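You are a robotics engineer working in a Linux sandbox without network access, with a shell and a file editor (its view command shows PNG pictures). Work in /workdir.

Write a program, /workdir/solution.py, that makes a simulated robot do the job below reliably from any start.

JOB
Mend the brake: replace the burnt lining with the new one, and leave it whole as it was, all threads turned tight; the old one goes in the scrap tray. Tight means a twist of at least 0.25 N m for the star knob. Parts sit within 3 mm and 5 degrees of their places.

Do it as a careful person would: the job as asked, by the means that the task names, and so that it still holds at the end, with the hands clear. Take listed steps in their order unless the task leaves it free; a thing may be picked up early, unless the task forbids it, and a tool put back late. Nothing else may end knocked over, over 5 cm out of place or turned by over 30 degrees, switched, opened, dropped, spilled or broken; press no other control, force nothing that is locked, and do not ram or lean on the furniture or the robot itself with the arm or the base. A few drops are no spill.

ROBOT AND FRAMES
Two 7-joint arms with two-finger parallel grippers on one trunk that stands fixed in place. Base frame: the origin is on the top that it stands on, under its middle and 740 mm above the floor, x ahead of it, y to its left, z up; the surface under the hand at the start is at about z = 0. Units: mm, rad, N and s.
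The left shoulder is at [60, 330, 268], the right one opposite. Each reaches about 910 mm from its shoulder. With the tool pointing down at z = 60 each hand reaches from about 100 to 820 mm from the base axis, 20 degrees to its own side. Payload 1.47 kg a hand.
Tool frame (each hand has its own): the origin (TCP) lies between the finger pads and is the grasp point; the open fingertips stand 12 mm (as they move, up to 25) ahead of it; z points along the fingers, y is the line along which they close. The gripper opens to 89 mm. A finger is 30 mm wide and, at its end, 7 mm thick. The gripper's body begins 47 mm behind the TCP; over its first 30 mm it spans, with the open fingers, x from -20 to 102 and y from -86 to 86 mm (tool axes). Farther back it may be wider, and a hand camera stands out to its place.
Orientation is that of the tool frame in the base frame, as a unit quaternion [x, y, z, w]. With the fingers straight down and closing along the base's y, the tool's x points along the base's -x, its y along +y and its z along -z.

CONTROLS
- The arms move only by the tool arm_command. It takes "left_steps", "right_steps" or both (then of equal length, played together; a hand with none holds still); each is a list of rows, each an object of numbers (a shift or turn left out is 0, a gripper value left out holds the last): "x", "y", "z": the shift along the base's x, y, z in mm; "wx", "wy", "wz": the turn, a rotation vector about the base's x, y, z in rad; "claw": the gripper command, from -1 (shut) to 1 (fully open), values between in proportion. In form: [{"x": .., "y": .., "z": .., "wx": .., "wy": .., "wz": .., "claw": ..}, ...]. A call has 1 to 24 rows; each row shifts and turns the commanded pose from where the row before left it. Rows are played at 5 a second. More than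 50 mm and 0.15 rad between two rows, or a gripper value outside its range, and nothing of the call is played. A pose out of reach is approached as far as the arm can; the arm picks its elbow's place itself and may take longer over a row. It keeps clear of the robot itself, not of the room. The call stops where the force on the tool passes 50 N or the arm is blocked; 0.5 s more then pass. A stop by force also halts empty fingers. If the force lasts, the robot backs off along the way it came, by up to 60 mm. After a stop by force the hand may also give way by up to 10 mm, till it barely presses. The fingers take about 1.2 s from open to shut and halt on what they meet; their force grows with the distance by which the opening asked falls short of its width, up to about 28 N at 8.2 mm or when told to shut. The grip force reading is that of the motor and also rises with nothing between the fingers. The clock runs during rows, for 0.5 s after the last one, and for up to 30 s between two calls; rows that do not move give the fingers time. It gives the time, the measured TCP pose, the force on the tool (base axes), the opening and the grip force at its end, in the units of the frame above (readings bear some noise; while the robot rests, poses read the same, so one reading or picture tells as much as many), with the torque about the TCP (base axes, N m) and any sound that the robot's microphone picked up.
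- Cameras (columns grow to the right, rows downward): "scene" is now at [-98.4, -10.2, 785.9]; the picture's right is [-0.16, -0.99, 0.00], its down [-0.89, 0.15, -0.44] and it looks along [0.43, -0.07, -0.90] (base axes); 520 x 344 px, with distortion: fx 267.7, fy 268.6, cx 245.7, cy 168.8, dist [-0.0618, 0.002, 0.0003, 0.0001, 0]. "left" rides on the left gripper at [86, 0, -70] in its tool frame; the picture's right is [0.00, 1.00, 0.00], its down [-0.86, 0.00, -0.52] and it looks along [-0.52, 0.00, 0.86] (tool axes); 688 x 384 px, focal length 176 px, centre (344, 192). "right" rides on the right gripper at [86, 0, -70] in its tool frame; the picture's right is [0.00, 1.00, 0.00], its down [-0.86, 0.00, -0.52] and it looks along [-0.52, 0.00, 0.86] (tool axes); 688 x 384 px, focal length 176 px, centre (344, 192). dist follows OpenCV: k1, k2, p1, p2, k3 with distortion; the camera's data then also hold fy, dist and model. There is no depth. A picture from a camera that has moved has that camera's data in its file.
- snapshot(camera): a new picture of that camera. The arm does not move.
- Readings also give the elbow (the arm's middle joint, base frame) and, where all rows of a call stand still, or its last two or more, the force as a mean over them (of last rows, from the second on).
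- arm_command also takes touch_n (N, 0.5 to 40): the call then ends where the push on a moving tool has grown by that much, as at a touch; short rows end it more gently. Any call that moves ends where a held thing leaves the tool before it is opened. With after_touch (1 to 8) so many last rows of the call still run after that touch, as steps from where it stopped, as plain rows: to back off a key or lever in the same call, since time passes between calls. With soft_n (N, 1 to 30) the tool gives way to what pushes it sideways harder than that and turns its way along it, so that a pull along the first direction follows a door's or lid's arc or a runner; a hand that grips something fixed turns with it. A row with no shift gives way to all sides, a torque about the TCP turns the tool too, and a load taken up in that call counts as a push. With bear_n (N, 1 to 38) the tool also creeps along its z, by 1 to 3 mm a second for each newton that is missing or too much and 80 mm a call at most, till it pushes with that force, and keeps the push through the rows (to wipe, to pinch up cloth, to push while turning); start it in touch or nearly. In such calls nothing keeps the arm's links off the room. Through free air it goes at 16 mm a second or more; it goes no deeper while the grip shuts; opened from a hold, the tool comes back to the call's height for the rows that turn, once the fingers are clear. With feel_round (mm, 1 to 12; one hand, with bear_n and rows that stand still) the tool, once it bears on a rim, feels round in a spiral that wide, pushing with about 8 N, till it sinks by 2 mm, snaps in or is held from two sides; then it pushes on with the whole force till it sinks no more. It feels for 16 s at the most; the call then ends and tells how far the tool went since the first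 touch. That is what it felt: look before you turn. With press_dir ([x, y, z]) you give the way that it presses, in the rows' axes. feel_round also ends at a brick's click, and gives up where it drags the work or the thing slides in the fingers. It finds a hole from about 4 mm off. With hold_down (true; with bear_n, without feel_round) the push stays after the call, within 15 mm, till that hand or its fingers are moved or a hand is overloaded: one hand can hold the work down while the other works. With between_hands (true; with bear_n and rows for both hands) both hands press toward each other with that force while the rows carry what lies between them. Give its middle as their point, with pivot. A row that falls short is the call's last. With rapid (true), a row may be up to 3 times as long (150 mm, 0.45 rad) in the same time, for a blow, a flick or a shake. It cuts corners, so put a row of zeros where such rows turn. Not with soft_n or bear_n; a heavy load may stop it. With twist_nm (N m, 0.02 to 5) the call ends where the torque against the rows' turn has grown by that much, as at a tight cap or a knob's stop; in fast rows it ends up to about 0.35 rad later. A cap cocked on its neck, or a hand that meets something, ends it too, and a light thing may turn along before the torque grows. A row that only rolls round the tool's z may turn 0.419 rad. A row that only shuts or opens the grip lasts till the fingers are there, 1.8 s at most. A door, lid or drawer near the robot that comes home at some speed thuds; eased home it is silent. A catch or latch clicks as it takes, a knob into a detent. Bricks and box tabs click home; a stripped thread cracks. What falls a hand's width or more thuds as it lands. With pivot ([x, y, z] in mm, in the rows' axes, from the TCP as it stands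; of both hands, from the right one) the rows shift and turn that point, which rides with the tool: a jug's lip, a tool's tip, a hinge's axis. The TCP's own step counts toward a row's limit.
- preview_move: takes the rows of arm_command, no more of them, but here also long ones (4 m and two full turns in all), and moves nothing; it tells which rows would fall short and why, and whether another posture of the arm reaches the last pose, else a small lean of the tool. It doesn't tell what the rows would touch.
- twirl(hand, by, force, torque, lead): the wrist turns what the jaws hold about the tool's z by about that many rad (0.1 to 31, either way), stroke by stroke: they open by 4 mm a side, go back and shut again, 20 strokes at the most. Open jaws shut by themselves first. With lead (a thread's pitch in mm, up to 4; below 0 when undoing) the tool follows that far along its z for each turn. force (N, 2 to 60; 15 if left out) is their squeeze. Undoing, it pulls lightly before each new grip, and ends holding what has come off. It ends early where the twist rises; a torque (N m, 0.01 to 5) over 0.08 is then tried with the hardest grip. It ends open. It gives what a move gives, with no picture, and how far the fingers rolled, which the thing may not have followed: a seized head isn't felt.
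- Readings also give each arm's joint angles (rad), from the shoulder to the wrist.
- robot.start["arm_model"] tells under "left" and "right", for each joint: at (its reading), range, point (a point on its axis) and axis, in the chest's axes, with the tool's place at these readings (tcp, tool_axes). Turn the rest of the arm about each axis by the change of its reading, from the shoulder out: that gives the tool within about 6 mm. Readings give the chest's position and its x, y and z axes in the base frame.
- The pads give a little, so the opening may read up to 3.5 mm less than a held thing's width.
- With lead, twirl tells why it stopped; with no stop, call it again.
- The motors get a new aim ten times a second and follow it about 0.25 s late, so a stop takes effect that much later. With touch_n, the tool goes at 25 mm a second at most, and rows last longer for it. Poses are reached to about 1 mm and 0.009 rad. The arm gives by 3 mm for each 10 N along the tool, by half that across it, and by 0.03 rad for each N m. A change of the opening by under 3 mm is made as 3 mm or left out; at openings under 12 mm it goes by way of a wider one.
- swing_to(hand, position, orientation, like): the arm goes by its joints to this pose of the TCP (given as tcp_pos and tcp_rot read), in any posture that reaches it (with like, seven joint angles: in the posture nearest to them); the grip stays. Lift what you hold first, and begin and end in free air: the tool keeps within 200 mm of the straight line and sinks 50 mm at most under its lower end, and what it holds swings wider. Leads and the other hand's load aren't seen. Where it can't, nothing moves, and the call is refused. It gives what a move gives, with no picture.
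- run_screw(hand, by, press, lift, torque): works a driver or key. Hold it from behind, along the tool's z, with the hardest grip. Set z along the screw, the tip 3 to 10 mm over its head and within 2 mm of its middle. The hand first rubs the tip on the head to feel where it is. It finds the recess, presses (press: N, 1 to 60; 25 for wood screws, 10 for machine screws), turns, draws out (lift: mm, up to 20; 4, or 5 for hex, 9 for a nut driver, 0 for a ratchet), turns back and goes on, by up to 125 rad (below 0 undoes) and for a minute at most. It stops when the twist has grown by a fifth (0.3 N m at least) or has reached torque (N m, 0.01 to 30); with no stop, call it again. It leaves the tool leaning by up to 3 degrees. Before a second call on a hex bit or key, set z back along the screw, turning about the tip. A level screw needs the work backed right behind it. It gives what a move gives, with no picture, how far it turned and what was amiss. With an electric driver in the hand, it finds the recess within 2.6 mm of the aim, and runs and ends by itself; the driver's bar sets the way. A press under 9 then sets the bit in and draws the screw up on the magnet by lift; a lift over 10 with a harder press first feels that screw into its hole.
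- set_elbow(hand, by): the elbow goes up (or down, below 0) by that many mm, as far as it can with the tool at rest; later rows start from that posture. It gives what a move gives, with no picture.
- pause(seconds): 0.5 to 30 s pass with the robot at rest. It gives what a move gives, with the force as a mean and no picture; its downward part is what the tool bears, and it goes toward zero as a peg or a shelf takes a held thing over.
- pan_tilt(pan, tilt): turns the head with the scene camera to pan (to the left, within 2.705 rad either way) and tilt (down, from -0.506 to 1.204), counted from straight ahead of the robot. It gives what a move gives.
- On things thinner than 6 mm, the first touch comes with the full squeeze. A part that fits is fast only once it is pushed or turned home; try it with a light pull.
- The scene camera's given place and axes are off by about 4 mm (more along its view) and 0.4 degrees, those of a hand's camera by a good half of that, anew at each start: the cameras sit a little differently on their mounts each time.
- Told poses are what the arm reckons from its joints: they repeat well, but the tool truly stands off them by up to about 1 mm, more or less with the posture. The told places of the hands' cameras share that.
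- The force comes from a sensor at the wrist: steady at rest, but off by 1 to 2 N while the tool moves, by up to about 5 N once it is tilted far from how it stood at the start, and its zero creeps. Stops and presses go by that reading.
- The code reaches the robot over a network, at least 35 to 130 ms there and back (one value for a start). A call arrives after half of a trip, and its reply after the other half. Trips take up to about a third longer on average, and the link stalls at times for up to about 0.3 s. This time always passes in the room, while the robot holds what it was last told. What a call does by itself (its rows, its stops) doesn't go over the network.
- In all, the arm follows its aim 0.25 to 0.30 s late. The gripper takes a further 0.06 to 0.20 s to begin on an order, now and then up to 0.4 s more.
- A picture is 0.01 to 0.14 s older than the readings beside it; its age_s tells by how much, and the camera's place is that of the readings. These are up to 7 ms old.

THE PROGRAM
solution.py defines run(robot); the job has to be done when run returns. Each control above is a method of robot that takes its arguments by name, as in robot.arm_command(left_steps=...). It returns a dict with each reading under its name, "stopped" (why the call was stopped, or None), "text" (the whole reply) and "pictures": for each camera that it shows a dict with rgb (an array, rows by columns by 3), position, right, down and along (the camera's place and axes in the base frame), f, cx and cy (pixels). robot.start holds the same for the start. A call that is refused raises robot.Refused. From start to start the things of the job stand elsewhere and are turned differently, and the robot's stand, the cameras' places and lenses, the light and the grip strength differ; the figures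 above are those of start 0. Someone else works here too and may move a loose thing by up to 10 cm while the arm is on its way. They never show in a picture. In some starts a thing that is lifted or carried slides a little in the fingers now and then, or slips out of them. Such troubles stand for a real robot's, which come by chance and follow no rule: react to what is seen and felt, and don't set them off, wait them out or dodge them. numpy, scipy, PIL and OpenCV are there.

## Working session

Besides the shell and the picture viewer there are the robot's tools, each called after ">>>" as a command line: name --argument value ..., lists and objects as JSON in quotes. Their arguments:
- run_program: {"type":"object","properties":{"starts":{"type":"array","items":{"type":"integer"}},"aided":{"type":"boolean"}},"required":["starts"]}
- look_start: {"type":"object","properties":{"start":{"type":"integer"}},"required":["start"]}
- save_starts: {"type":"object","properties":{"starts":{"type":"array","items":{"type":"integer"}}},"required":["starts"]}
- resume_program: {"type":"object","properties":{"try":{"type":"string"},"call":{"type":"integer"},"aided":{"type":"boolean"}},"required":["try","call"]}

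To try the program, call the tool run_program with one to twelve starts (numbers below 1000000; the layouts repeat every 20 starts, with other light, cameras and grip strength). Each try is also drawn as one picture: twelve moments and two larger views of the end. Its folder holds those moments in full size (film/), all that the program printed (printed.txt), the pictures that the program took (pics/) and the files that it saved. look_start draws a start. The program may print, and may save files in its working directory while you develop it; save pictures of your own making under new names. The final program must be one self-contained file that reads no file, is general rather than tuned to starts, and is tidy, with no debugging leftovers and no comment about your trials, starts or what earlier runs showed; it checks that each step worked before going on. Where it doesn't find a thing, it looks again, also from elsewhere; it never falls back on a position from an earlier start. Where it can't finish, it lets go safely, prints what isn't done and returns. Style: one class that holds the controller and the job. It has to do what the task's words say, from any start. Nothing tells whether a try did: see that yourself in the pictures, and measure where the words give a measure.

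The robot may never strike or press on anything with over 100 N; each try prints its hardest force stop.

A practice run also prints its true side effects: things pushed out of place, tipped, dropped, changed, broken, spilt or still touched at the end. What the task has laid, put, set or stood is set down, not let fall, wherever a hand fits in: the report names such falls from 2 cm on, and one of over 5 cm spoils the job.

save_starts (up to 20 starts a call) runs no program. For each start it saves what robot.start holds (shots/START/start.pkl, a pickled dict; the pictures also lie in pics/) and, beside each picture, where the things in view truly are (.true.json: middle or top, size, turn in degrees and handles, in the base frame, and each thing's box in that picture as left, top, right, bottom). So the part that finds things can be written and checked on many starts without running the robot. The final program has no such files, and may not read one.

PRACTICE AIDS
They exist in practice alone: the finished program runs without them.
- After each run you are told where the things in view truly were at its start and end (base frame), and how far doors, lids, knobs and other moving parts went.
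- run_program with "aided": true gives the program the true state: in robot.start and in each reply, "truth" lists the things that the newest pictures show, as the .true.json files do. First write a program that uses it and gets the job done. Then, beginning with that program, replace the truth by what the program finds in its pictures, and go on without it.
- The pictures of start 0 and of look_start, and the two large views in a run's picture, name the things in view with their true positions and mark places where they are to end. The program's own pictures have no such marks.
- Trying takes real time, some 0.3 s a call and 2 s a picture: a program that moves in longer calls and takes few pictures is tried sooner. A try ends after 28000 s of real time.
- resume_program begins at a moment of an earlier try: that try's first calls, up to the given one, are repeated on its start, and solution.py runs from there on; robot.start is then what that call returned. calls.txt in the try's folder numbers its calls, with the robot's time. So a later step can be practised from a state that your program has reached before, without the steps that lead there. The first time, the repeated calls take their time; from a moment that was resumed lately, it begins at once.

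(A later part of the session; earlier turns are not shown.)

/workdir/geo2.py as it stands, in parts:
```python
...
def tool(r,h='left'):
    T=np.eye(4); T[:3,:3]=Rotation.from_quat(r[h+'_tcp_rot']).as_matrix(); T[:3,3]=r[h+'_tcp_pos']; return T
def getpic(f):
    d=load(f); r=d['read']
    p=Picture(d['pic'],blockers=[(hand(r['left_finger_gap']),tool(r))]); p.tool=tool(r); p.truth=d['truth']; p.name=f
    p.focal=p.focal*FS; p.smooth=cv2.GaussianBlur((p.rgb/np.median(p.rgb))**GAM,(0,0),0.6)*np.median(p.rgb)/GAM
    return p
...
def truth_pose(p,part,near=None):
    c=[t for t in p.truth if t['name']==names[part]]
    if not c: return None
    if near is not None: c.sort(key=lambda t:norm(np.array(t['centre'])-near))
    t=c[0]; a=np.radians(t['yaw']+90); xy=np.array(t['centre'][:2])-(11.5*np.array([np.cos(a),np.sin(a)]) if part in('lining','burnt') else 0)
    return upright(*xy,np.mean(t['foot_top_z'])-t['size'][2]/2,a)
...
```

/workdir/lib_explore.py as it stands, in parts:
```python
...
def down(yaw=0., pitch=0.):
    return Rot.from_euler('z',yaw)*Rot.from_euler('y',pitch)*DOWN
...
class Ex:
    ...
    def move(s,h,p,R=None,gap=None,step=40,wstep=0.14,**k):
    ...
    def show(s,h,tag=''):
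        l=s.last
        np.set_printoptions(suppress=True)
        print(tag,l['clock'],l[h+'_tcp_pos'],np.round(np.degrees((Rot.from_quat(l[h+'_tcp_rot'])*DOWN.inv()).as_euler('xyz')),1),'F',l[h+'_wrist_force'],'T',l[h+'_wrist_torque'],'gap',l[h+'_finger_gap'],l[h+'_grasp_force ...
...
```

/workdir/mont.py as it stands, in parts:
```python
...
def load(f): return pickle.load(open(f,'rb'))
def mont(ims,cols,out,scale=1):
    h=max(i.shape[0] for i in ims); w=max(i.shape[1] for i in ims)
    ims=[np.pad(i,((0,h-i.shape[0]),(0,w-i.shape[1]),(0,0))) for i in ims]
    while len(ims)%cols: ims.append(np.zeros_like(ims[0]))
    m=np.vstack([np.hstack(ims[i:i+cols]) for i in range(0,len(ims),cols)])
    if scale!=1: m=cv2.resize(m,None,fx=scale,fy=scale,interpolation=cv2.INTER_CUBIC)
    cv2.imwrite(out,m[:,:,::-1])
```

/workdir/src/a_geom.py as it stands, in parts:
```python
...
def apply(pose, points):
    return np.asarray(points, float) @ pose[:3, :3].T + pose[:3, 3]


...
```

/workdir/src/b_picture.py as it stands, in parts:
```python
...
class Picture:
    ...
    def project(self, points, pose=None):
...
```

```bash
cd /workdir; cat src/b_picture.py; cat vislib.py; cat mont.py
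```

```text
# ---------------------------------------------------------------- pictures

class Picture:
    """One camera picture, with the camera's pose and whatever of the robot blocks its view."""

    def __init__(self, data, mount=np.eye(4), blockers=()):
        self.rgb = np.asarray(data["rgb"], np.float32)
        self.told = np.eye(4)
        axes = np.c_[data["right"], data["down"], data["along"]]
        self.told[:3, :3], self.told[:3, 3] = Rotation.from_matrix(axes).as_matrix(), data["position"]
        self.pose = self.told @ mount
        self.focal = np.array([data["f"], data.get("fy", data["f"])])
        self.centre = np.array([data["cx"], data["cy"]]) - 0.5
        self.dist = np.array(data.get("dist", np.zeros(5)), float)
        self.blockers = list(blockers)
        self.smooth = cv2.GaussianBlur(self.rgb, (0, 0), 0.6)
        self.contrast = np.median(self.rgb) / 14

    @property
    def eye(self):
        return self.pose[:3, 3]

    def project(self, points, pose=None):
        pose = self.pose if pose is None else pose
        own = (np.asarray(points, float) - pose[:3, 3]) @ pose[:3, :3]
        flat = own[..., :2] / np.maximum(own[..., 2:], 1e-3)
        if self.dist.any():
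            k1, k2, p1, p2, k3 = self.dist
            x, y = flat[..., 0], flat[..., 1]
            square = np.minimum(x * x + y * y, 3.0)
            radial = 1 + square * (k1 + square * (k2 + square * k3))
            flat = np.stack([x * radial + 2 * p1 * x * y + p2 * (square + 2 * x * x),
                             y * radial + p1 * (square + 2 * y * y) + 2 * p2 * x * y], -1)
        return flat * self.focal + self.centre

    def within(self, pixels, margin=2):
        return ((pixels > margin) & (pixels < np.array(self.rgb.shape[1::-1]) - 1 - margin)).all(-1)

    def colours(self, pixels):
        pixels = np.clip(pixels, -10, 2000).astype(np.float32)
        return cv2.remap(self.smooth, pixels[..., 0], pixels[..., 1], cv2.INTER_LINEAR,
                         borderMode=cv2.BORDER_REPLICATE)

    def outline(self, solids, pose, others=()):
        """Visible edge points of a body with their pixels, their normals in the picture and their weights."""
        points, tangents, weights = visible_edges(solids, pose, self.eye, [*self.blockers, *others])
        pixels = self.project(apply(pose, points))
        run = self.project(apply(pose, points + tangents)) - pixels
        keep = self.within(pixels, 4)
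        weights = weights * np.minimum(1, 1.5 * np.linalg.norm(run, axis=1))
        return points[keep], pixels[keep], unit(run[:, ::-1] * [1, -1])[keep], weights[keep]

    def edge_profiles(self, pixels, normals, reach):
        """Edge strength along each normal, in quarter pixels from -reach to reach."""
        offsets = np.arange(-reach - 0.5, reach + 0.51, 0.25)
        line = pixels[:, None] + offsets[None, :, None] * normals[:, None]
        side = (normals[:, ::-1] * [1, -1])[:, None]
        colours = sum(self.colours(line + k * side) for k in (-0.8, 0, 0.8)) / 3
        return offsets[2:-2], np.linalg.norm(colours[:, 4:] - colours[:, :-4], axis=2) / self.contrast

    def find_edges(self, pixels, normals, spread):
        """Offset along each normal to the likeliest edge, and how clear that edge is (0 to 1)."""
        offsets, strength = self.edge_profiles(pixels, normals, np.ceil(2 * spread + 0.5))
        strength = ndimage.gaussian_filter1d(strength, 1.0, axis=1)
        before, middle, after = strength[:, :-2], strength[:, 1:-1], strength[:, 2:]
        merit = np.sqrt(middle) * np.exp(-0.5 * (offsets[1:-1] / spread) ** 2) * ((middle >= before) & (middle > after))
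        pick = np.arange(len(pixels)), merit.argmax(1)
        bend = np.minimum(before[pick] - 2 * middle[pick] + after[pick], -1e-6)
        fine = np.clip(0.5 * (before[pick] - after[pick]) / bend, -0.5, 0.5)
        clear = np.where(merit[pick] > 0, middle[pick] ** 2 / (middle[pick] ** 2 + 2.5 ** 2), 0)
        return offsets[1:-1][pick[1]] + 0.25 * fine, clear


def fit_edges(sights, layout, slack, spreads=(3, 2, 1.5, 1, 0.8, 0.8)):
    """Least-squares fit of edge models to pictures.

    sights: (picture, solids, others) for each body in each picture. layout(values) gives each
    sight's camera pose and body pose; slack is how far each value is expected to lie from zero.
    Returns the values and the share of the edges that were found in their place.
    """
    slack = np.asarray(slack, float)
    values, share = np.zeros(len(slack)), 0.0
    for spread in spreads:
        matches = []
        for (picture, solids, others), (camera, pose) in zip(sights, layout(values)):
            picture.pose = camera
            points, pixels, normals, weights = picture.outline(solids, pose, others)
            offsets, clear = picture.find_edges(pixels, normals, spread) if len(points) else (weights, weights)
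            matches.append((picture, points, pixels + offsets[:, None] * normals, normals, weights, clear))
        weights, clear = (np.concatenate([match[i] for match in matches]) for i in (4, 5))
        if len(weights) < 20:
            return values, 0.0

        def misses(trial):
            return np.concatenate([((picture.project(apply(pose, points), camera) - found) * normals).sum(1)
                                   for (picture, points, found, normals, _, _), (camera, pose)
                                   in zip(matches, layout(trial))])

        miss = misses(values)
        slopes = np.stack([(misses(values + 1e-3 * step) - miss) / 1e-3 for step in np.diag(slack)], 1)
        change = np.zeros(len(slack))
        for _ in range(6):
            rest = miss + slopes @ change
            trust = weights * clear / (1 + (rest / (0.45 * spread)) ** 2) ** 2
            change = -np.linalg.solve(slopes.T @ (trust[:, None] * slopes) + np.eye(len(slack)),
                                      slopes.T @ (trust * miss) + values / slack)
        values = values + change * slack
        share = (weights * (clear > 0.2) * (np.abs(miss + slopes @ change) < 0.7)).sum() / weights.sum()
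    return values, share
import glob,pickle
_src=''.join(open(f).read() for f in sorted(glob.glob('/workdir/src/[a-e]_*.py')))
exec(_src)
from mont import mont,load
np.set_printoptions(suppress=True,precision=2,linewidth=160)
def overlay(pic,bodies,scale=5,pad=12,crop=None,others=()):
    px=[pic.outline(s,T,[b for b in bodies if b[0] is not s or b[1] is not T]+list(others)) for s,T in bodies]
    allp=np.concatenate([p[1] for p in px])
    if crop is None:
        if not len(allp): return np.zeros((10,10,3),np.uint8)
        a=np.maximum(allp.min(0)-pad,0).astype(int); b=(allp.max(0)+pad).astype(int)
    else: a,b=np.array(crop[0]),np.array(crop[1])
    im=np.clip(pic.rgb[a[1]:b[1],a[0]:b[0]]*min(2.0,110/np.median(pic.rgb)),0,255).astype(np.uint8)
    im=cv2.resize(im,None,fx=scale,fy=scale,interpolation=cv2.INTER_CUBIC)
    for p in px:
        for q,w in zip(p[1],p[3]):
            c=((q-a+0.5)*scale-0.5)
            cv2.circle(im,tuple(np.rint(c*16).astype(int)),12,(0,255,0) if w>0.35 else (255,0,255),-1,cv2.LINE_AA,4)
    return im[::-1,::-1]
import pickle,sys,numpy as np,cv2
def load(f): return pickle.load(open(f,'rb'))
def mont(ims,cols,out,scale=1):
    h=max(i.shape[0] for i in ims); w=max(i.shape[1] for i in ims)
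    ims=[np.pad(i,((0,h-i.shape[0]),(0,w-i.shape[1]),(0,0))) for i in ims]
    while len(ims)%cols: ims.append(np.zeros_like(ims[0]))
    m=np.vstack([np.hstack(ims[i:i+cols]) for i in range(0,len(ims),cols)])
    if scale!=1: m=cv2.resize(m,None,fx=scale,fy=scale,interpolation=cv2.INTER_CUBIC)
    cv2.imwrite(out,m[:,:,::-1])
```

```bash
cd /workdir; cat geo2.py; cat G.json; cat lib_explore.py; cat solution.py
```

```text
from vislib import *
import os,sys,json
GAM=float(os.environ.get('GAM',1)); FS=float(os.environ.get('FS',1)); TAG=os.environ.get('TAG','')
def tipf(g): return float(np.interp(g,[0,16,28,38,46,52,56,64,75,89],[24.4,25.5,25.3,24.6,23.8,22.7,22,20.3,17.5,12.4]))
def hand(gap):
    t=tipf(gap); S=[Solid(box(-20,35,-50,50),-110,-46)]
    for a,b in ((gap/2-1.5,gap/2+15),(-gap/2-15,-gap/2+1.5)): S.append(Solid(box(-17,17,a,b),-47,t+2))
    for a,b in ((gap/2+10,90),(-90,-gap/2-10)): S.append(Solid(box(-19,19,a,b),-60,t-30))
    return S
def tool(r,h='left'):
    T=np.eye(4); T[:3,:3]=Rotation.from_quat(r[h+'_tcp_rot']).as_matrix(); T[:3,3]=r[h+'_tcp_pos']; return T
def getpic(f):
    d=load(f); r=d['read']
    p=Picture(d['pic'],blockers=[(hand(r['left_finger_gap']),tool(r))]); p.tool=tool(r); p.truth=d['truth']; p.name=f
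    p.focal=p.focal*FS; p.smooth=cv2.GaussianBlur((p.rgb/np.median(p.rgb))**GAM,(0,0),0.6)*np.median(p.rgb)/GAM
    return p
def models(g):
    S=[Solid(box(g['x0'],g['x1'],-g['hy'],g['hy']),0,g['h'],bevel=g['bev'])]
    for x in (g['bx0'],g['bx1']):
        for y in(-g['by'],g['by']): S.append(Solid(circle(g['br'],x,y,count=6),g['h'],g['bz'],bevel=0.3))
    S.append(Solid(circle(g['pr'],count=90),g['h'],g['pz'],weight=0))
    S.append(Solid(circle(g['fr'],count=90),g['pz'],40,bevel=0.8))
    S.append(Solid(box(-g['sq'],g['sq'],-g['sq'],g['sq']),40,g['sz']))
    S.append(Solid(circle(g['sr'],count=24),g['sz'],g['top'],bevel=1.2))
    S.append(Solid(circle(g['ir'],g['ix'],count=24),g['h'],g['iz'],bevel=1.2))
    f=lambda *a:Solid(box(*a),5.5-g['ft'],5.5+g['ft'],bevel=0.3)
    L=[Solid(circle(g['lr'],count=90),0,g['lh'],circle(g['li'],count=44),bevel=g['lb']),f(24,g['f1'],-g['fw'],g['fw']),f(g['f1'],g['f2'],g['fs'],g['fw']),f(g['f1'],g['f2'],-g['fw'],-g['fs'])]
    D=[Solid(circle(g['dr'],count=90),0,g['dh'],box(-g['dq'],g['dq'],-g['dq'],g['dq']),bevel=g['db'])]
    P=[Solid(circle(g['yr'],count=90),0,g['yh'],circle(g['wi'],count=24),bevel=g['yb']),Solid(circle(g['cr'],count=48),g['yh'],g['wz'],circle(g['wi'],count=24),weight=0),Solid(circle(g['wr'],count=60),g['wz'],g['wh'],circle(g['wi'],count=24))]
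    K=[Solid(circle(g['hr'],count=48),0,g['kz'],circle(g['ki'],count=24)),Solid(circle(g['kr'],lobes=7,depth=g['kd'],count=84),g['kz'],g['kh'],circle(g['ki'],count=24),bevel=g['kb'])]
    return dict(base=S,lining=L,burnt=L,disc=D,spring=P,knob=K)
G=dict(x0=-43,x1=59,hy=59,h=12,bev=1.5,bx0=-33,bx1=48,by=48,br=6,bz=16,pr=28,pz=35,fr=26,sq=7.7,sz=72,sr=5,top=117,ir=4,ix=42,iz=76,
 lr=26,lh=11,li=12.4,lb=0.5,ft=1.5,f1=37,f2=49,fw=10,fs=4.5,dr=25,dh=13,dq=8,db=0.7,yr=24,yh=8,yb=0.6,cr=13,wz=29,wr=15.5,wh=32,wi=6.2,hr=12,kz=9,ki=5.5,kr=23,kd=1.9,kh=24,kb=0.8)
if os.path.exists('G.json'): G.update(json.load(open('G.json')))
FIX=dict(lh=11,dh=13,wh=32,kh=24,lr=26,dr=25,yr=24,kr=23,bev=1.5,pz=36,cr=13,hr=12,kz=9)
G.update(FIX)
Z=dict(burnt=40,disc=51,lining=64,spring=75,knob=107)
order=['knob','spring','lining','disc','burnt']
names={'knob':'star knob','spring':'spring plate','lining':'lining','disc':'brake disc','burnt':'burnt lining'}
def truth_pose(p,part,near=None):
    c=[t for t in p.truth if t['name']==names[part]]
    if not c: return None
    if near is not None: c.sort(key=lambda t:norm(np.array(t['centre'])-near))
    t=c[0]; a=np.radians(t['yaw']+90); xy=np.array(t['centre'][:2])-(11.5*np.array([np.cos(a),np.sin(a)]) if part in('lining','burnt') else 0)
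    return upright(*xy,np.mean(t['foot_top_z'])-t['size'][2]/2,a)
runs={'007_start0':(310,100),'008_start1':(310,50),'008_start5':(310,100),'008_start6':(260,0),'008_start7':(310,50),'008_start13':(310,50)}
def problem():
    # blocks of unknowns; each sight = (picture, part, others, function of values)
    slack=[]; sights=[]
    def block(s): i=len(slack); slack.extend(s); return slice(i,i+len(s))
    info={}
    for run,A in runs.items():
        cam=block([3,3,3,.005,.005,.005]); bb=block([1,1,1,.002,.002,.002]); info[run]=(cam,bb)
        stackb={k:block([.4,.4,.1,1e-4,1e-4,.02]) for k in order}
        tab={}
        for f in sorted(glob.glob(f'runs/{run}/*.pkl')):
            n=os.path.basename(f)[:-4]; part,_,kind=n.partition('_')
            if run.startswith('007') and (part in('disc','burnt') or kind in('low','pre')): continue
            p=getpic(f)
            bodies=[]
            if not kind.startswith('table'):
                bodies.append(('base',upright(*A),[bb]))
                on=order if part=='full' else [] if part.startswith('bare') else order[order.index(part)+(kind=='held'):]
                for k in on: bodies.append((k,upright(*A,Z[k]),[bb,stackb[k]]))
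                if kind=='held': bodies.append((part,truth_pose(p,part,p.tool[:3,3]),[block([1,1,1,.01,.01,.03])]))
            else:
                if part not in tab: tab[part]=(truth_pose(p,part,p.tool[:3,3]),block([1,1,.7,.002,.002,.03]))
                bodies.append((part,tab[part][0],[tab[part][1]]))
            sights.append((p,[cam],bodies))
    return np.array(slack),sights,info
def chain(T,blocks,v):
    for b in blocks: T=T@rigid(v[b][:3],v[b][3:])
    return T
if __name__=='__main__':
    slack,sights,info=problem(); v=np.zeros(len(slack)); keys=[k for k in G if k not in FIX]; n=len(slack)
    if os.path.exists('v.npy') and len(np.load('v.npy'))==n: v=np.load('v.npy')
    for spread in eval(sys.argv[1]):
        free=spread<2.2
        M=models(G); Md={k:models({**G,k:G[k]+0.02}) for k in keys} if free else {}
        dep={k:[m for m in M if any(a.edges.shape!=b.edges.shape or np.abs(a.edges-b.edges).max()>1e-6 for a,b in zip(M[m],Md[k][m]))] for k in Md}
        Js=[];rs=[];ws=[]
        for p,cb,bodies in sights:
            p.pose=chain(p.told,cb,v); B=[(M[k],chain(T,b,v)) for k,T,b in bodies]
            for i,(k,T,bl) in enumerate(bodies):
                oth=B[:i]+B[i+1:]
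                pts,px,nr,w=p.outline(*B[i],oth)
                if len(pts)<5: continue
                off,cl=p.find_edges(px,nr,spread)
                cols=[];J=[]
                for b in cb+bl:
                    for j in range(b.start,b.stop):
                        u=v.copy();u[j]+=slack[j]*1e-3
                        J.append(((p.project(apply(chain(T,bl,u),pts),chain(p.told,cb,u))-px)*nr).sum(1)/1e-3); cols.append(j)
                for gi,g in enumerate(keys):
                    if free and k in dep[g]:
                        q=visible_edges(Md[g][k],B[i][1],p.eye)[0]
                        d=np.linalg.norm(pts[:,None]-q[None],axis=2); a=d.argmin(1)
                        J.append(np.where(d.min(1)<0.06,((p.project(apply(B[i][1],q[a]))-px)*nr).sum(1)/0.02,0)); cols.append(n+gi)
                Js.append((np.array(cols),np.array(J).T)); rs.append(-off); ws.append(w*cl)
        ch=np.zeros(n+len(keys))
        for it in range(5):
            H=np.eye(len(ch)); b=np.r_[v/slack,np.zeros(len(keys))]; e=[]
            for (c,J),r,w in zip(Js,rs,ws):
                rest=r+J@ch[c]; t=w/(1+(rest/(0.45*spread))**2)**2; e.append(np.abs(rest[w>0.3]))
                H[np.ix_(c,c)]+=J.T@(t[:,None]*J); b[c]+=J.T@(t*r)
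            ch=-np.linalg.solve(H,b)
        v+=ch[:n]*slack
        for gi,g in enumerate(keys): G[g]+=float(np.clip(ch[n+gi],-1,1))
        for g in('bev','lb','db','yb','kb'): G[g]=max(G[g],0.1)
        e=np.concatenate(e); print(TAG,spread,'median miss',np.median(e))
    print({k:round(x,2) for k,x in G.items()})
    for run,(c,b) in info.items(): print(run,v[c][:3],np.degrees(v[c][3:]),v[b][:3],np.degrees(v[b][3:]))
    json.dump(G,open(f'G{TAG}.json','w')); np.save(f'v{TAG}.npy',v)
{"x0": -42.333759856190355, "x1": 58.50040925553144, "hy": 58.57829025727468, "h": 12.694011715250882, "bev": 1.5, "bx0": -33.0468329307842, "bx1": 48.370085758689484, "by": 48.35817563912381, "br": 5.5534024916936975, "bz": 15.26294527415573, "pr": 28.0, "pz": 36, "fr": 24.957410557955335, "sq": 7.659203646386455, "sz": 70.55190282817564, "sr": 4.796486664213319, "top": 115.97858258598703, "ir": 4.33212546331185, "ix": 41.65019047992719, "iz": 74.66542030025174, "lr": 26, "lh": 11, "li": 12.38289363676157, "lb": 1.3204094647254943, "ft": 1.4408214557800085, "f1": 36.955935800606696, "f2": 49.159315028182505, "fw": 10.028260038054132, "fs": 4.6706538611460795, "dr": 25, "dh": 13, "dq": 8.06549049881015, "db": 0.8582286240264089, "yr": 24, "yh": 7.990578636384643, "yb": 0.5071957865441078, "cr": 13, "wz": 28.58550819725108, "wr": 15.30129958119158, "wh": 32, "wi": 6.30746205153966, "hr": 12, "kz": 9, "ki": 5.355785841558284, "kr": 23, "kd": 1.8746773818149267, "kh": 24, "kb": 1.4429481193860576}import numpy as np, cv2, pickle
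from scipy.spatial.transform import Rotation as Rot
DOWN = Rot.from_quat([0,1,0,0])
def down(yaw=0., pitch=0.):
    return Rot.from_euler('z',yaw)*Rot.from_euler('y',pitch)*DOWN
def tip(g): return float(np.interp(g,[0,16,28,38,46,52,56,64,75,89],[24.4,25.5,25.3,24.6,23.8,22.7,22,20.3,17.5,12.4]))
def claw(g): return float(np.clip(g/44.5-1,-1,1))
class Ex:
    def __init__(s, robot):
        s.r=robot; s.last=robot.start; s.n=0
        s.aim={h:s.pose(h) for h in ('left','right')}
    def pose(s,h):
        return np.array(s.last[h+'_tcp_pos']), Rot.from_quat(s.last[h+'_tcp_rot'])
    def cmd(s,h,rows,**k):
        s.last=s.r.arm_command(**{h+'_steps':rows},**k)
        p,R=s.aim[h]
        for r in rows:
            p=p+[r.get(a,0) for a in 'xyz']; R=Rot.from_rotvec([r.get('w'+a,0) for a in 'xyz'])*R
        s.aim[h]=(p,R)
        if s.last['stopped'] or 'bear_n' in k or 'soft_n' in k:
            s.aim[h]=s.pose(h)
        if s.last['stopped']: print('   stopped:',s.last['stopped'][:150])
        return s.last
    def move(s,h,p,R=None,gap=None,step=40,wstep=0.14,**k):
        p0,R0=s.aim[h]
        R=R0 if R is None else R
        d=np.array(p,float)-p0; w=(R*R0.inv()).as_rotvec()
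        n=int(max(1,np.ceil(np.linalg.norm(d)/step),np.ceil(np.linalg.norm(w)/wstep)))
        row=dict(zip(['x','y','z','wx','wy','wz'],map(float,np.r_[d,w]/n)))
        if gap is not None: row['claw']=claw(gap)
        while n>0:
            m=min(n,24); s.cmd(h,[dict(row) for _ in range(m)],**k); n-=m
            if s.last['stopped']: break
        return s.last
    def grip(s,h,g): return s.cmd(h,[dict(claw=claw(g))])
    def snap(s,c,name):
        r=s.r.snapshot(camera=c)
        p=r['pictures'][c]
        pickle.dump(dict(pic=p,truth=r.get('truth'),read={k:v for k,v in s.last.items() if k not in('pictures','truth')}),open(name+'.pkl','wb'))
        return p
    def show(s,h,tag=''):
        l=s.last
        np.set_printoptions(suppress=True)
        print(tag,l['clock'],l[h+'_tcp_pos'],np.round(np.degrees((Rot.from_quat(l[h+'_tcp_rot'])*DOWN.inv()).as_euler('xyz')),1),'F',l[h+'_wrist_force'],'T',l[h+'_wrist_torque'],'gap',l[h+'_finger_gap'],l[h+'_grasp_force'])
def tr(e,only=None):
    r=e.last
    seen={}
    for t in r['truth']:
        if 'centre' in t: seen[(t['name'],tuple(t['centre']))]=(t['yaw'],t['tilt'],t['foot_top_z'])
    for k,v in seen.items():
        if k[0] not in('brake leaflet','scrap tray') and (only is None or k[0]==only): print('      ',k,v)
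def extra(e):
    print([l for l in e.last['text'].split('\n') if not l.startswith(('left_','right_','chest','head','truth'))])
import numpy as np, cv2, pickle
from scipy.spatial.transform import Rotation as Rot
DOWN = Rot.from_quat([0,1,0,0])
def down(yaw=0., pitch=0.):
    return Rot.from_euler('z',yaw)*Rot.from_euler('y',pitch)*DOWN
def tip(g): return float(np.interp(g,[0,16,28,38,46,52,56,64,75,89],[24.4,25.5,25.3,24.6,23.8,22.7,22,20.3,17.5,12.4]))
def claw(g): return float(np.clip(g/44.5-1,-1,1))
class Ex:
    def __init__(s, robot):
        s.r=robot; s.last=robot.start; s.n=0
        s.aim={h:s.pose(h) for h in ('left','right')}
    def pose(s,h):
        return np.array(s.last[h+'_tcp_pos']), Rot.from_quat(s.last[h+'_tcp_rot'])
    def cmd(s,h,rows,**k):
        s.last=s.r.arm_command(**{h+'_steps':rows},**k)
        p,R=s.aim[h]
        for r in rows:
            p=p+[r.get(a,0) for a in 'xyz']; R=Rot.from_rotvec([r.get('w'+a,0) for a in 'xyz'])*R
        s.aim[h]=(p,R)
        if s.last['stopped'] or 'bear_n' in k or 'soft_n' in k:
            s.aim[h]=s.pose(h)
        if s.last['stopped']: print('   stopped:',s.last['stopped'][:150])
        return s.last
    def move(s,h,p,R=None,gap=None,step=40,wstep=0.14,**k):
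        p0,R0=s.aim[h]
        R=R0 if R is None else R
        d=np.array(p,float)-p0; w=(R*R0.inv()).as_rotvec()
        n=int(max(1,np.ceil(np.linalg.norm(d)/step),np.ceil(np.linalg.norm(w)/wstep)))
        row=dict(zip(['x','y','z','wx','wy','wz'],map(float,np.r_[d,w]/n)))
        if gap is not None: row['claw']=claw(gap)
        while n>0:
            m=min(n,24); s.cmd(h,[dict(row) for _ in range(m)],**k); n-=m
            if s.last['stopped']: break
        return s.last
    def grip(s,h,g): return s.cmd(h,[dict(claw=claw(g))])
    def snap(s,c,name):
        r=s.r.snapshot(camera=c)
        p=r['pictures'][c]
        pickle.dump(dict(pic=p,truth=r.get('truth'),read={k:v for k,v in s.last.items() if k not in('pictures','truth')}),open(name+'.pkl','wb'))
        return p
    def show(s,h,tag=''):
        l=s.last
        np.set_printoptions(suppress=True)
        print(tag,l['clock'],l[h+'_tcp_pos'],np.round(np.degrees((Rot.from_quat(l[h+'_tcp_rot'])*DOWN.inv()).as_euler('xyz')),1),'F',l[h+'_wrist_force'],'T',l[h+'_wrist_torque'],'gap',l[h+'_finger_gap'],l[h+'_grasp_force'])
def tr(e,only=None):
    r=e.last
    seen={}
    for t in r['truth']:
        if 'centre' in t: seen[(t['name'],tuple(t['centre']))]=(t['yaw'],t['tilt'],t['foot_top_z'])
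    for k,v in seen.items():
        if k[0] not in('brake leaflet','scrap tray') and (only is None or k[0]==only): print('      ',k,v)
def extra(e):
    print([l for l in e.last['text'].split('\n') if not l.startswith(('left_','right_','chest','head','truth'))])

def run(robot):
    e=Ex(robot); h='left'
    e.cmd(h,[{}]); e.show(h,'start')
    A=np.array([310,50.]); z0=76
    for dx,dy,dw in [(0,0,0),(0.7,0,0),(1.4,0,0),(2.1,0,0),(-.7,0,0),(-1.4,0,0),(-2.1,0,0),(0,.7,0),(0,1.4,0),(0,2.1,0),(0,-1.4,0),(0,0,2),(0,0,4),(0,0,7),(1,1,0)]:
        e.move(h,[*e.aim[h][0][:2],z0+27],step=4,touch_n=15)
        e.move(h,[A[0]+dx,A[1]+dy,z0+25],down(np.radians(dw)))
        p=e.pose(h)[0]
        e.move(h,[A[0]+dx,A[1]+dy,z0+8],step=1.2,touch_n=6)
        e.show(h,f'{dx,dy,dw} {np.round(p[:2]-A,1)}'); tr(e,'brake disc')
        if not e.last['stopped']:
            e.move(h,[*A,z0+8],down())
```

View /workdir/start0/pics/000_scene.png

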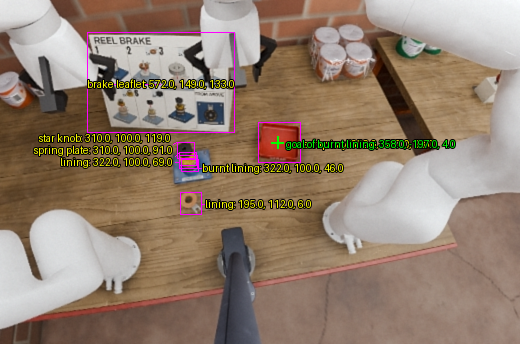

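```bash
cd /workdir; ls shots/0 shots/0/pics; python3 -c "
import pickle,json
d=pickle.load(open('shots/0/start.pkl','rb'))
for k,v in d.items():
    if k=='pictures': print(k,{c:{a:(b if a!='rgb' else b.shape) for a,b in p.items()} for c,p in v.items()})
    else: print(k,v)
"; cat shots/0/pics/000_scene.true.json
```

```text
shots/0:
pics
start.pkl

shots/0/pics:
000_left.json
000_left.png
000_left.true.json
000_right.json
000_right.png
000_right.true.json
000_scene.json
000_scene.png
000_scene.true.json
stopped None
text clock: 0.0
left_tcp_pos: [307.4, 242.8, 383.5]
left_tcp_rot: [0.0, 1.0, 0.0, 0.0]
left_wrist_force: [0.0, 0.0, 0.0]
left_wrist_torque: [0.0, 0.0, 0.0]
left_finger_gap: 88.8
left_grasp_force: 0.0
left_joint angles: [1.121, -0.824, -0.431, 2.175, -0.316, 1.733, -2.377]
left_elbow: [-0.0, 504.0, 502.0]
right_tcp_pos: [316.9, -49.8, 371.5]
right_tcp_rot: [0.002, 1.0, 0.0, -0.001]
right_wrist_force: [0.0, 0.0, 0.0]
right_wrist_torque: [0.0, 0.0, 0.0]
right_finger_gap: 88.8
right_grasp_force: 0.0
right_joint angles: [0.733, -0.321, 0.077, 1.953, 0.024, 1.51, -2.334]
right_elbow: [25.1, -356.0, 562.7]
chest position: [0.0, -0.0, 267.9]
chest axes: [[1.0, 0.0, 0.0], [0.0, 1.0, 0.0], [0.0, 0.0, 1.0]]
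head pan, tilt: [-0.164, 1.117]
clock 0.0
left_tcp_pos [307.4, 242.8, 383.5]
left_tcp_rot [0.0, 1.0, 0.0, 0.0]
left_wrist_force [0.0, 0.0, 0.0]
left_wrist_torque [0.0, 0.0, 0.0]
left_finger_gap 88.8
left_grasp_force 0.0
left_joint angles [1.121, -0.824, -0.431, 2.175, -0.316, 1.733, -2.377]
left_elbow [-0.0, 504.0, 502.0]
right_tcp_pos [316.9, -49.8, 371.5]
right_tcp_rot [0.002, 1.0, 0.0, -0.001]
right_wrist_force [0.0, 0.0, 0.0]
right_wrist_torque [0.0, 0.0, 0.0]
right_finger_gap 88.8
right_grasp_force 0.0
right_joint angles [0.733, -0.321, 0.077, 1.953, 0.024, 1.51, -2.334]
right_elbow [25.1, -356.0, 562.7]
chest position [0.0, -0.0, 267.9]
chest axes [[1.0, 0.0, 0.0], [0.0, 1.0, 0.0], [0.0, 0.0, 1.0]]
head pan, tilt [-0.164, 1.117]
pictures {'scene': {'position': array([-98.4, -10.2, 785.9]), 'right': array([-0.1639, -0.9865,  0.    ]), 'down': array([-0.8865,  0.1473, -0.4386]), 'along': array([ 0.4326, -0.0719, -0.8987]), 'f': 267.7, 'cx': 245.7, 'cy': 168.8, 'fy': 268.6, 'dist': array([-0.0618,  0.002 ,  0.0003,  0.0001,  0.    ]), 'model': 'radial', 'age_s': 0.05, 'rgb': (344, 520, 3)}, 'right': {'position': array([230.4, -49.6, 441.8]), 'right': array([3.4e-03, 1.0e+00, 3.0e-04]), 'down': array([ 0.8555, -0.0031,  0.5179]), 'along': array([ 0.5179, -0.0015, -0.8555]), 'f': 175.8, 'cx': 344.0, 'cy': 192.0, 'age_s': 0.041, 'rgb': (384, 688, 3)}, 'left': {'position': array([221.2, 243.4, 453.5]), 'right': array([4.e-04, 1.e+00, 3.e-04]), 'down': array([ 8.545e-01, -5.000e-04,  5.195e-01]), 'along': array([ 5.195e-01,  1.000e-04, -8.545e-01]), 'f': 175.8, 'cx': 344.0, 'cy': 192.0, 'age_s': 0.053, 'rgb': (384, 688, 3)}}
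arm_model {'left': {'at': [1.1198, -0.82327, -0.4311, 2.17538, -0.3159, 1.73241, -2.37731], 'range': [[-3.05433, 3.05433], [-2.02458, 2.05949], [-3.05433, 3.05433], [-0.05236, 3.15905], [-3.05433, 3.05433], [-1.65806, 3.10669], [-3.05433, 3.05433]], 'point': [[60.0, 330.0, 0.0], [60.0, 330.0, 0.0], [-33.7, 523.4, 199.2], [0.2, 503.8, 234.2], [252.3, 295.6, 362.3], [252.3, 295.6, 362.3], [307.3, 242.9, 265.3]], 'axis': [[0.0, 0.0, -1.0], [0.9, 0.4358, 0.0], [0.3196, -0.6601, -0.6798], [0.6939, 0.6516, -0.3064], [-0.7126, 0.6827, -0.1617], [0.6918, 0.7221, 0.0002], [-0.0007, 0.0004, 1.0]], 'slides': [False, False, False, False, False, False, False], 'tcp': [307.4, 242.9, 115.5], 'tool_axes': [[-1.0, -0.0002, -0.0007], [-0.0002, 1.0, -0.0004], [0.0007, -0.0004, -1.0]]}, 'right': {'at': [0.73339, -0.32132, 0.07697, 1.9539, 0.02461, 1.50919, -2.33351], 'range': [[-3.05433, 3.05433], [-2.02458, 2.05949], [-3.05433, 3.05433], [-0.05236, 3.15905], [-3.05433, 3.05433], [-1.65806, 3.10669], [-3.05433, 3.05433]], 'point': [[60.0, -330.0, 0.0], [60.0, -330.0, 0.0], [-8.7, -391.9, 278.0], [25.5, -355.7, 294.6], [264.4, -104.5, 350.4], [264.4, -104.5, 350.4], [317.0, -49.8, 253.4]], 'axis': [[0.0, 0.0, 1.0], [-0.6694, 0.7429, 0.0], [-0.2346, -0.2114, 0.9488], [-0.7217, 0.6918, -0.0243], [0.6918, 0.7194, -0.0627], [-0.7208, 0.6932, 0.0003], [-0.001, -0.0006, -1.0]], 'slides': [False, False, False, False, False, False, False], 'tcp': [316.8, -49.8, 103.6], 'tool_axes': [[-1.0, 0.0031, 0.001], [0.0031, 1.0, -0.0006], [-0.001, -0.0006, -1.0]]}}
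{"time_s": 0.0, "things": [{"name": "lining", "centre": [195.0, 112.0, 6.0], "size": [52.0, 75.0, 11.0], "yaw": 125.0, "tilt": 0, "foot_top_z": [0.0, 11.0], "box": [180, 192, 201, 214]}, {"name": "brake disc", "centre": [310.0, 100.0, 58.0], "size": [50.0, 50.0, 13.0], "yaw": -90.0, "tilt": 0, "foot_top_z": [51.0, 64.0]}, {"name": "lining", "centre": [322.0, 100.0, 69.0], "size": [52.0, 75.0, 11.0], "yaw": -90.0, "tilt": 0, "foot_top_z": [64.0, 75.0], "box": [179, 155, 197, 168]}, {"name": "spring plate", "centre": [310.0, 100.0, 91.0], "size": [48.0, 48.0, 32.0], "yaw": -90.0, "tilt": 0, "foot_top_z": [75.0, 107.0], "box": [179, 152, 196, 165]}, {"name": "star knob", "centre": [310.0, 100.0, 119.0], "size": [46.0, 46.0, 24.0], "yaw": -90.0, "tilt": 0, "foot_top_z": [107.0, 131.0], "box": [177, 142, 194, 158]}, {"name": "burnt lining", "centre": [322.0, 100.0, 46.0], "size": [52.0, 75.0, 11.0], "yaw": -90.0, "tilt": 0, "foot_top_z": [40.0, 51.0], "box": [181, 159, 198, 171]}, {"name": "scrap", "top": [358.0, -197.0, 4.0], "size": [124.0, 124.0], "yaw": -107.0}, {"name": "scrap tray", "centre": [358.0, -197.0, 13.0], "size": [130.0, 130.0, 25.0], "yaw": -107.0, "tilt": 0, "foot_top_z": [0.0, 25.0], "box": [258, 122, 300, 162]}, {"name": "brake leaflet", "centre": [572.0, 149.0, 133.0], "size": [420.0, 193.0, 265.0], "yaw": -103.0, "tilt": 0, "foot_top_z": [0.0, 265.0], "box": [87, 32, 234, 132]}]}
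```

```bash
cd /workdir; cat > tmp/m1.py <<'EOF'
import sys; sys.path.insert(0,'/workdir')
from geo2 import *
ims=[]
for run in ['008_start1','008_start5','008_start6','008_start7','008_start13']:
    for n in ['knob_table0','spring_table0','lining_table0','disc_table0','disc_held','lining_held']:
        f=f'runs/{run}/{n}.pkl'
        if not os.path.exists(f): ims.append(np.zeros((150,150,3),np.uint8)); continue
        p=getpic(f); T=truth_pose(p,n.split('_')[0],p.tool[:3,3])
        c=p.project(T[:3,3]+[0,0,8]).astype(int)
        im=np.pad(p.rgb,((80,80),(80,80),(0,0)))[c[1]+5:c[1]+155,c[0]+5:c[0]+155].astype(np.uint8)[::-1,::-1]
        ims.append(im)
mont(ims,6,'tmp/m1.png',1.6)
EOF
python3 tmp/m1.py; cat runs/008_start6/printed.txt | tail -30; ls runs/008_start6
```

```text
knob up 116.7 [260.0, -0.3, 165.3] [-0.2 -0.1  0.5] F [-0.6, 0.7, -0.2] T [-0.1, -0.08, 0.0] gap 45.2 26.4
       ('star knob', (260.0, 0.0, 145.0)) (-77.0, 0, [133.0, 157.0])
   stopped: stopped in row 6 (left hand): the force on the tool changed by as much as was asked; the commanded pose now lies on the row's line, as far along as th
put knob 121.8 [250.6, 149.5, 31.8] [-0.1  0.1  0.3] F [-0.6, 0.5, 0.4] T [-0.07, -0.08, 0.0] gap 45.2 26.0
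grip spring 135.2 [259.7, 0.4, 100.1] [ 0.2 -0.2 -0.1] F [-0.3, 0.2, 0.2] T [-0.03, -0.03, 0.01] gap 48.0 27.0
lift 138.7 [259.8, 0.6, 164.6] [ 0.2 -0.2 -0.1] F [0.0, 0.5, -1.6] T [-0.08, 0.0, 0.0] gap 48.0 26.6
   stopped: stopped in row 6 (left hand): the force on the tool changed by as much as was asked; the commanded pose now lies on the row's line, as far along as th
put spring 143.6 [319.8, -140.1, 25.3] [ 0.2 -0.2 -0.1] F [-0.4, 0.0, -1.4] T [-0.01, -0.07, 0.01] gap 48.0 26.4
grip lining 156.9 [260.1, 0.3, 87.3] [-0.   0.1 -0.2] F [-0.1, 0.3, 0.2] T [-0.06, -0.02, 0.0] gap 51.9 26.1
lift 160.8 [260.3, 0.4, 164.0] [ 0.1  0.2 -0.2] F [0.1, 0.5, -0.7] T [-0.09, 0.02, 0.0] gap 51.9 26.2
   stopped: stopped in row 7 (left hand): the force on the tool changed by as much as was asked; the commanded pose now lies on the row's line, as far along as th
put lining 166.3 [330.6, 210.4, 23.1] [ 0.1  0.2 -0.2] F [0.3, 0.4, -0.1] T [-0.08, -0.01, 0.01] gap 51.9 26.1
grip disc 181.1 [259.8, -0.3, 75.8] [-0.1 -0.2  0.1] F [0.2, 0.9, 0.5] T [-0.13, 0.03, 0.01] gap 50.0 26.4
lift 185.4 [259.8, -0.6, 165.5] [-0.1 -0.2  0.1] F [0.1, 0.2, -1.9] T [-0.03, 0.0, 0.0] gap 50.0 26.3
   stopped: stopped in row 4 (left hand): the held thing left the tool; the commanded pose is now the measured one
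OFF [np.int64(390), np.int64(-210), 33] [0. 0. 0.] clock: 189.3
left_tcp_pos: [388.6, -210.5, 38.4]
left_tcp_rot: [-0.001, 1.0, 0.001, 0.001]
left_wrist_force: [0.0, 0.7, 0.0]
left_wrist_torque: [-0.1, -0.02, 0.01]
left_finger_gap: 6.0
left_grasp_force: 1.6
left_joint angles: [1.072, 0.773, -0.061, 1.48, 0.052, 0.89, -2.145]
left_elbow: [179.1, 119.
       ('lining', (406.0, 141.0, 6.0)) (-40.0, 0, [0.0, 11.0])
       ('brake disc', (389.0, -210.0, 6.0)) (-90.0, 0, [0.0, 13.0])
       ('lining', (342.0, 210.0, 6.0)) (-90.0, 0, [0.0, 11.0])
       ('spring plate', (320.0, -140.0, 16.0)) (-90.0, 0, [0.0, 32.0])
       ('star knob', (251.0, 150.0, 12.0)) (-77.0, 0, [0.0, 24.0])
       ('burnt lining', (272.0, 0.0, 46.0)) (-90.0, 0, [40.0, 51.0])
calls.txt
disc_grip.pkl
disc_held.pkl
film
film.png
full_0.pkl
full_1.pkl
full_2.pkl
full_3.pkl
full_4.pkl
knob_grip.pkl
knob_held.pkl
knob_table0.pkl
knob_table1.pkl
knob_table2.pkl
lining_grip.pkl
lining_held.pkl
lining_table0.pkl
lining_table1.pkl
lining_table2.pkl
pics
printed.txt
solution.py
spring_grip.pkl
spring_held.pkl
spring_table0.pkl
spring_table1.pkl
spring_table2.pkl
```

View /workdir/tmp/m1.png

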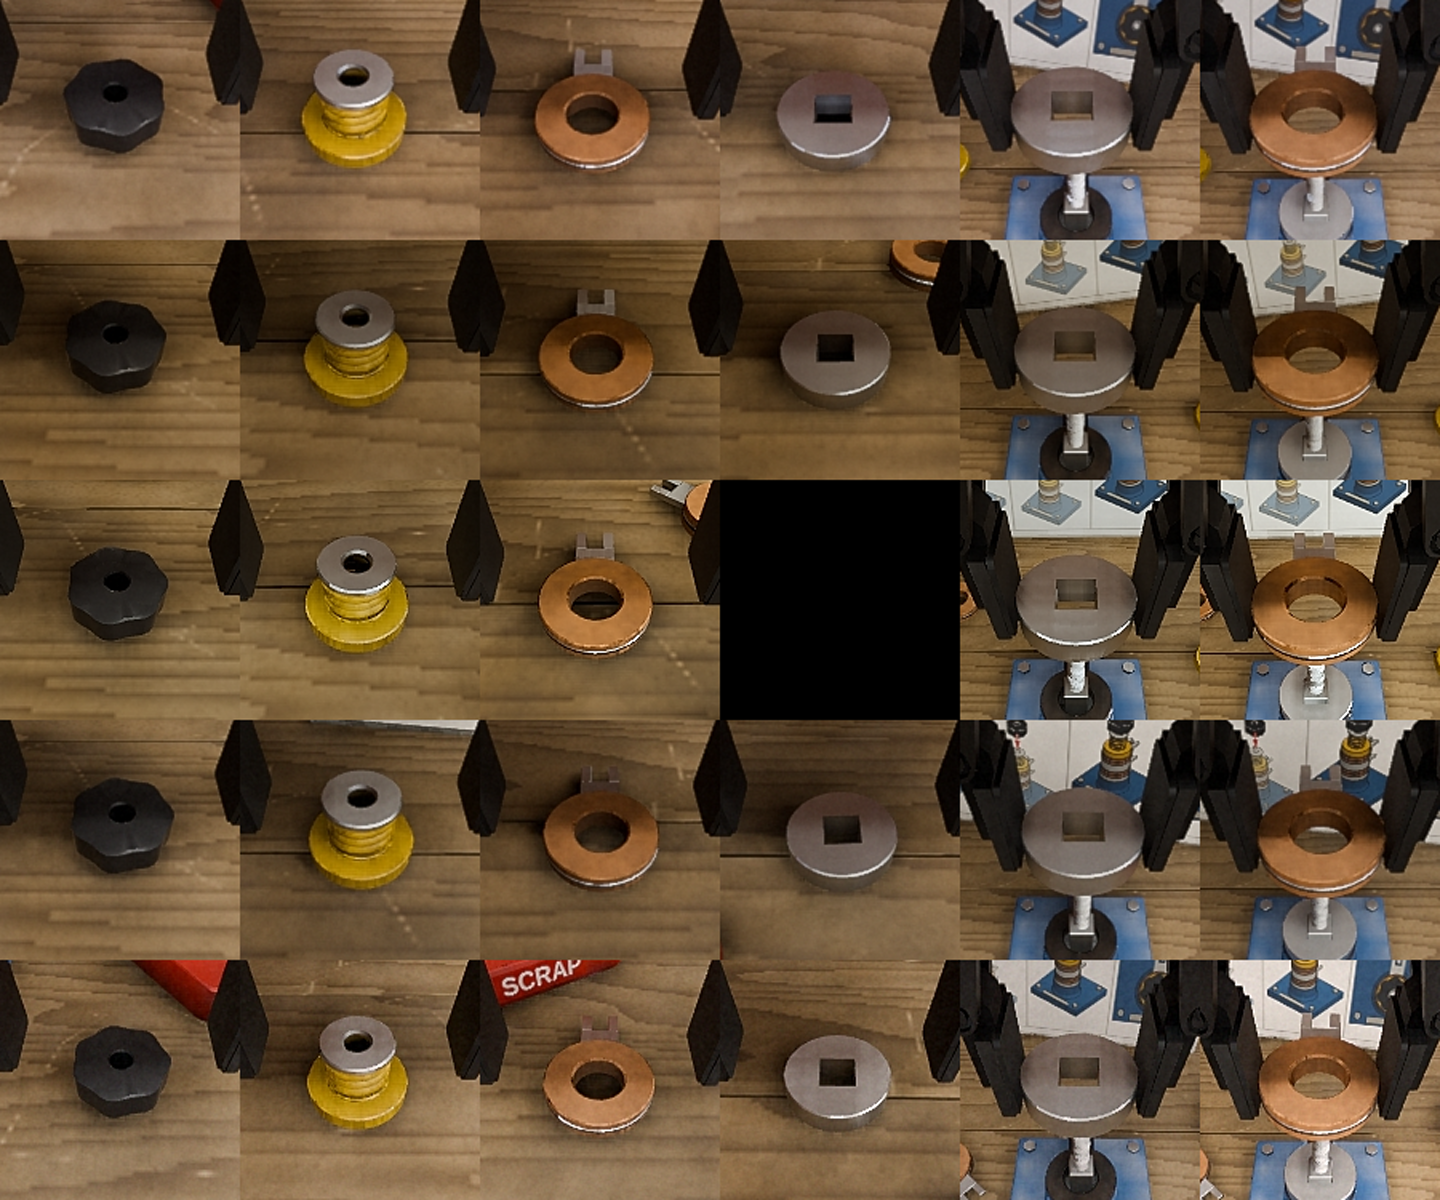

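```bash
cd /workdir; cat lib_explore.py > solution.py; cat >> solution.py <<'EOF'

def run(robot):
    e=Ex(robot); h='left'
    e.move('right',[250,-520,380],down())
    e.show('right')
    e.move(h,[330,130,250],down())
    e.move(h,[330,130,250],down(1.57))
    print(e.last['text'])
    first=True
    for P in [(125,180),(154,241),(181,319),(209,369),(120,250),(170,420)]:
        az=np.degrees(np.arctan2(P[1]-330,P[0]-60))
        print(P,'azimuth',round(az),'dist',round(np.hypot(P[0]-60,P[1]-330)))
        for pitch in (-35,-20,0,20,35):
            line=''
            for yaw in range(-60,271,30):
                R=down(np.radians(yaw),np.radians(pitch))
                tcp=np.array([*P,5.5])-R.apply([0,0,15.])
                if pitch and (R.apply([0,0,-1.])[:2]@(np.array(P)-[60,330]))<-1e-6: line+='  '; continue
                p0,R0=e.aim[h]
                d=tcp+[0,0,150]-p0
                w=(R*down(np.radians(yaw)).inv()).as_rotvec()
                rows=[dict(wz=float(np.radians(yaw)-1.57)),dict(wx=float(w[0]),wy=float(w[1]),wz=float(w[2])),dict(x=float(d[0]),y=float(d[1]),z=float(d[2])),dict(z=-150.)]
                r=robot.preview_move(left_steps=rows)
                bad='fall short' in r['text'] and 'would fall short' in r['text']
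                if first or (bad and yaw==0 and pitch==0): print(r['text'], list(r)); first=False
                line+=(' o' if bad and 'nother posture' in r['text'] and 'no other' not in r['text'].lower() else ' .' if bad else ' Y')
            print('  pitch',str(pitch).rjust(3),line)
EOF
```

```text
(no output)
```

>>> run_program --starts '[0]' --aided true

```text
start 0: the program ran to its end; ended at 25 s after 219 calls; force stops 0; side effects: none; picture: runs/010_start0/film.png
truly, at the start (base frame, mm): lining middle [195.0, 112.0, 6.0], turned 125.0 degrees; brake disc middle [310.0, 100.0, 58.0], turned -90.0 degrees; lining middle [322.0, 100.0, 69.0], turned -90.0 degrees; spring plate middle [310.0, 100.0, 91.0], turned -90.0 degrees; star knob middle [310.0, 100.0, 119.0], turned -90.0 degrees; burnt lining middle [322.0, 100.0, 46.0], turned -90.0 degrees; scrap top [358.0, -197.0, 4.0], turned -107.0 degrees; scrap tray middle [358.0, -197.0, 13.0], turned -107.0 degrees; brake leaflet middle [572.0, 149.0, 133.0], turned -103.0 degrees
truly, at the end (base frame, mm): lining middle [195.0, 112.0, 6.0], turned 125.0 degrees; brake disc middle [310.0, 100.0, 58.0], turned -90.0 degrees; lining middle [322.0, 100.0, 69.0], turned -90.0 degrees; spring plate middle [310.0, 100.0, 91.0], turned -90.0 degrees; star knob middle [310.0, 100.0, 119.0], turned -90.0 degrees; burnt lining middle [322.0, 100.0, 46.0], turned -90.0 degrees; scrap top [358.0, -197.0, 4.0], turned -107.0 degrees; brake leaflet middle [572.0, 149.0, 133.0], turned -103.0 degrees; scrap tray middle [358.0, -197.0, 13.0], turned -107.0 degrees
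 o o o o o o o o .
  pitch  20  Y Y Y             Y Y Y
  pitch  35  Y Y Y             Y Y Y
(154, 241) azimuth -43 dist 129
  pitch -35          o Y Y Y Y .    
  pitch -20          . Y Y Y Y .    
left hand would fall short: row 4 (row 4: joint 2, 4 at its end (1 is at the shoulder); short by 89.0 mm and 0.0 rad; no clear posture reaches the last pose from here; it does with the tool turned by [0.0, 0.262, 0.0] rad about the base axes) ['stopped', 'text', 'left hand would fall short', 'truth', 'pictures']
  pitch   0  . . . . . o o o o . . .
  pitch  20  . . Y .             . Y
  pitch  35  Y Y Y .             o Y
(181, 319) azimuth -5 dist 121
  pitch -35            . o Y Y Y .  
  pitch -20            . . Y Y Y .  
left hand would fall short: row 3, 4 (row 3: the arm would meet the robot's body; short by 67.0 mm and 0.0 rad; no clear posture reaches the last pose from here) ['stopped', 'text', 'left hand would fall short', 'truth', 'pictures']
  pitch   0  . . . . . . . . . . . .
  pitch  20  . . . . .             .
  pitch  35  o Y Y Y .             .
(209, 369) azimuth 15 dist 154
  pitch -35              Y Y Y Y Y Y
  pitch -20              Y Y Y Y Y Y
left hand would fall short: row 3, 4 (row 3: the arm would meet the robot's body; short by 80.0 mm and 0.0 rad; no clear posture reaches the last pose from here; it does with the tool turned by [-0.192, 0.192, 0.0] rad about the base axes) ['stopped', 'text', 'left hand would fall short', 'truth', 'pictures']
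  pitch   0  . o . . o . . o o o o .
  pitch  20  o Y Y Y Y Y            
  pitch  35  Y Y Y Y Y Y            
(120, 250) azimuth -53 dist 100
  pitch -35          . Y Y o . .    
  pitch -20          . o Y o . .    
left hand would fall short: row 3, 4 (row 3: the arm would meet the robot's body; short by 32.0 mm and 0.0 rad; no clear posture reaches the last pose from here) ['stopped', 'text', 'left hand would fall short', 'truth', 'pictures']
  pitch   0  . . . . . . . . . . . .
  pitch  20  . . . .             . .
  pitch  35  o o . .             . o
(170, 420) azimuth 39 dist 142
  pitch -35  o             Y Y Y Y Y
  pitch -20  .             Y Y Y Y Y
left hand would fall short: row 3, 4 (row 3: the arm would meet the robot's body; short by 146.0 mm and 0.0 rad; another posture of the arm reaches the last pose) ['stopped', 'text', 'left hand would fall short', 'truth', 'pictures']
  pitch   0  . . o . . o . . o o o o
  pitch  20    Y Y Y Y Y .          
  pitch  35    Y Y Y Y Y o
```

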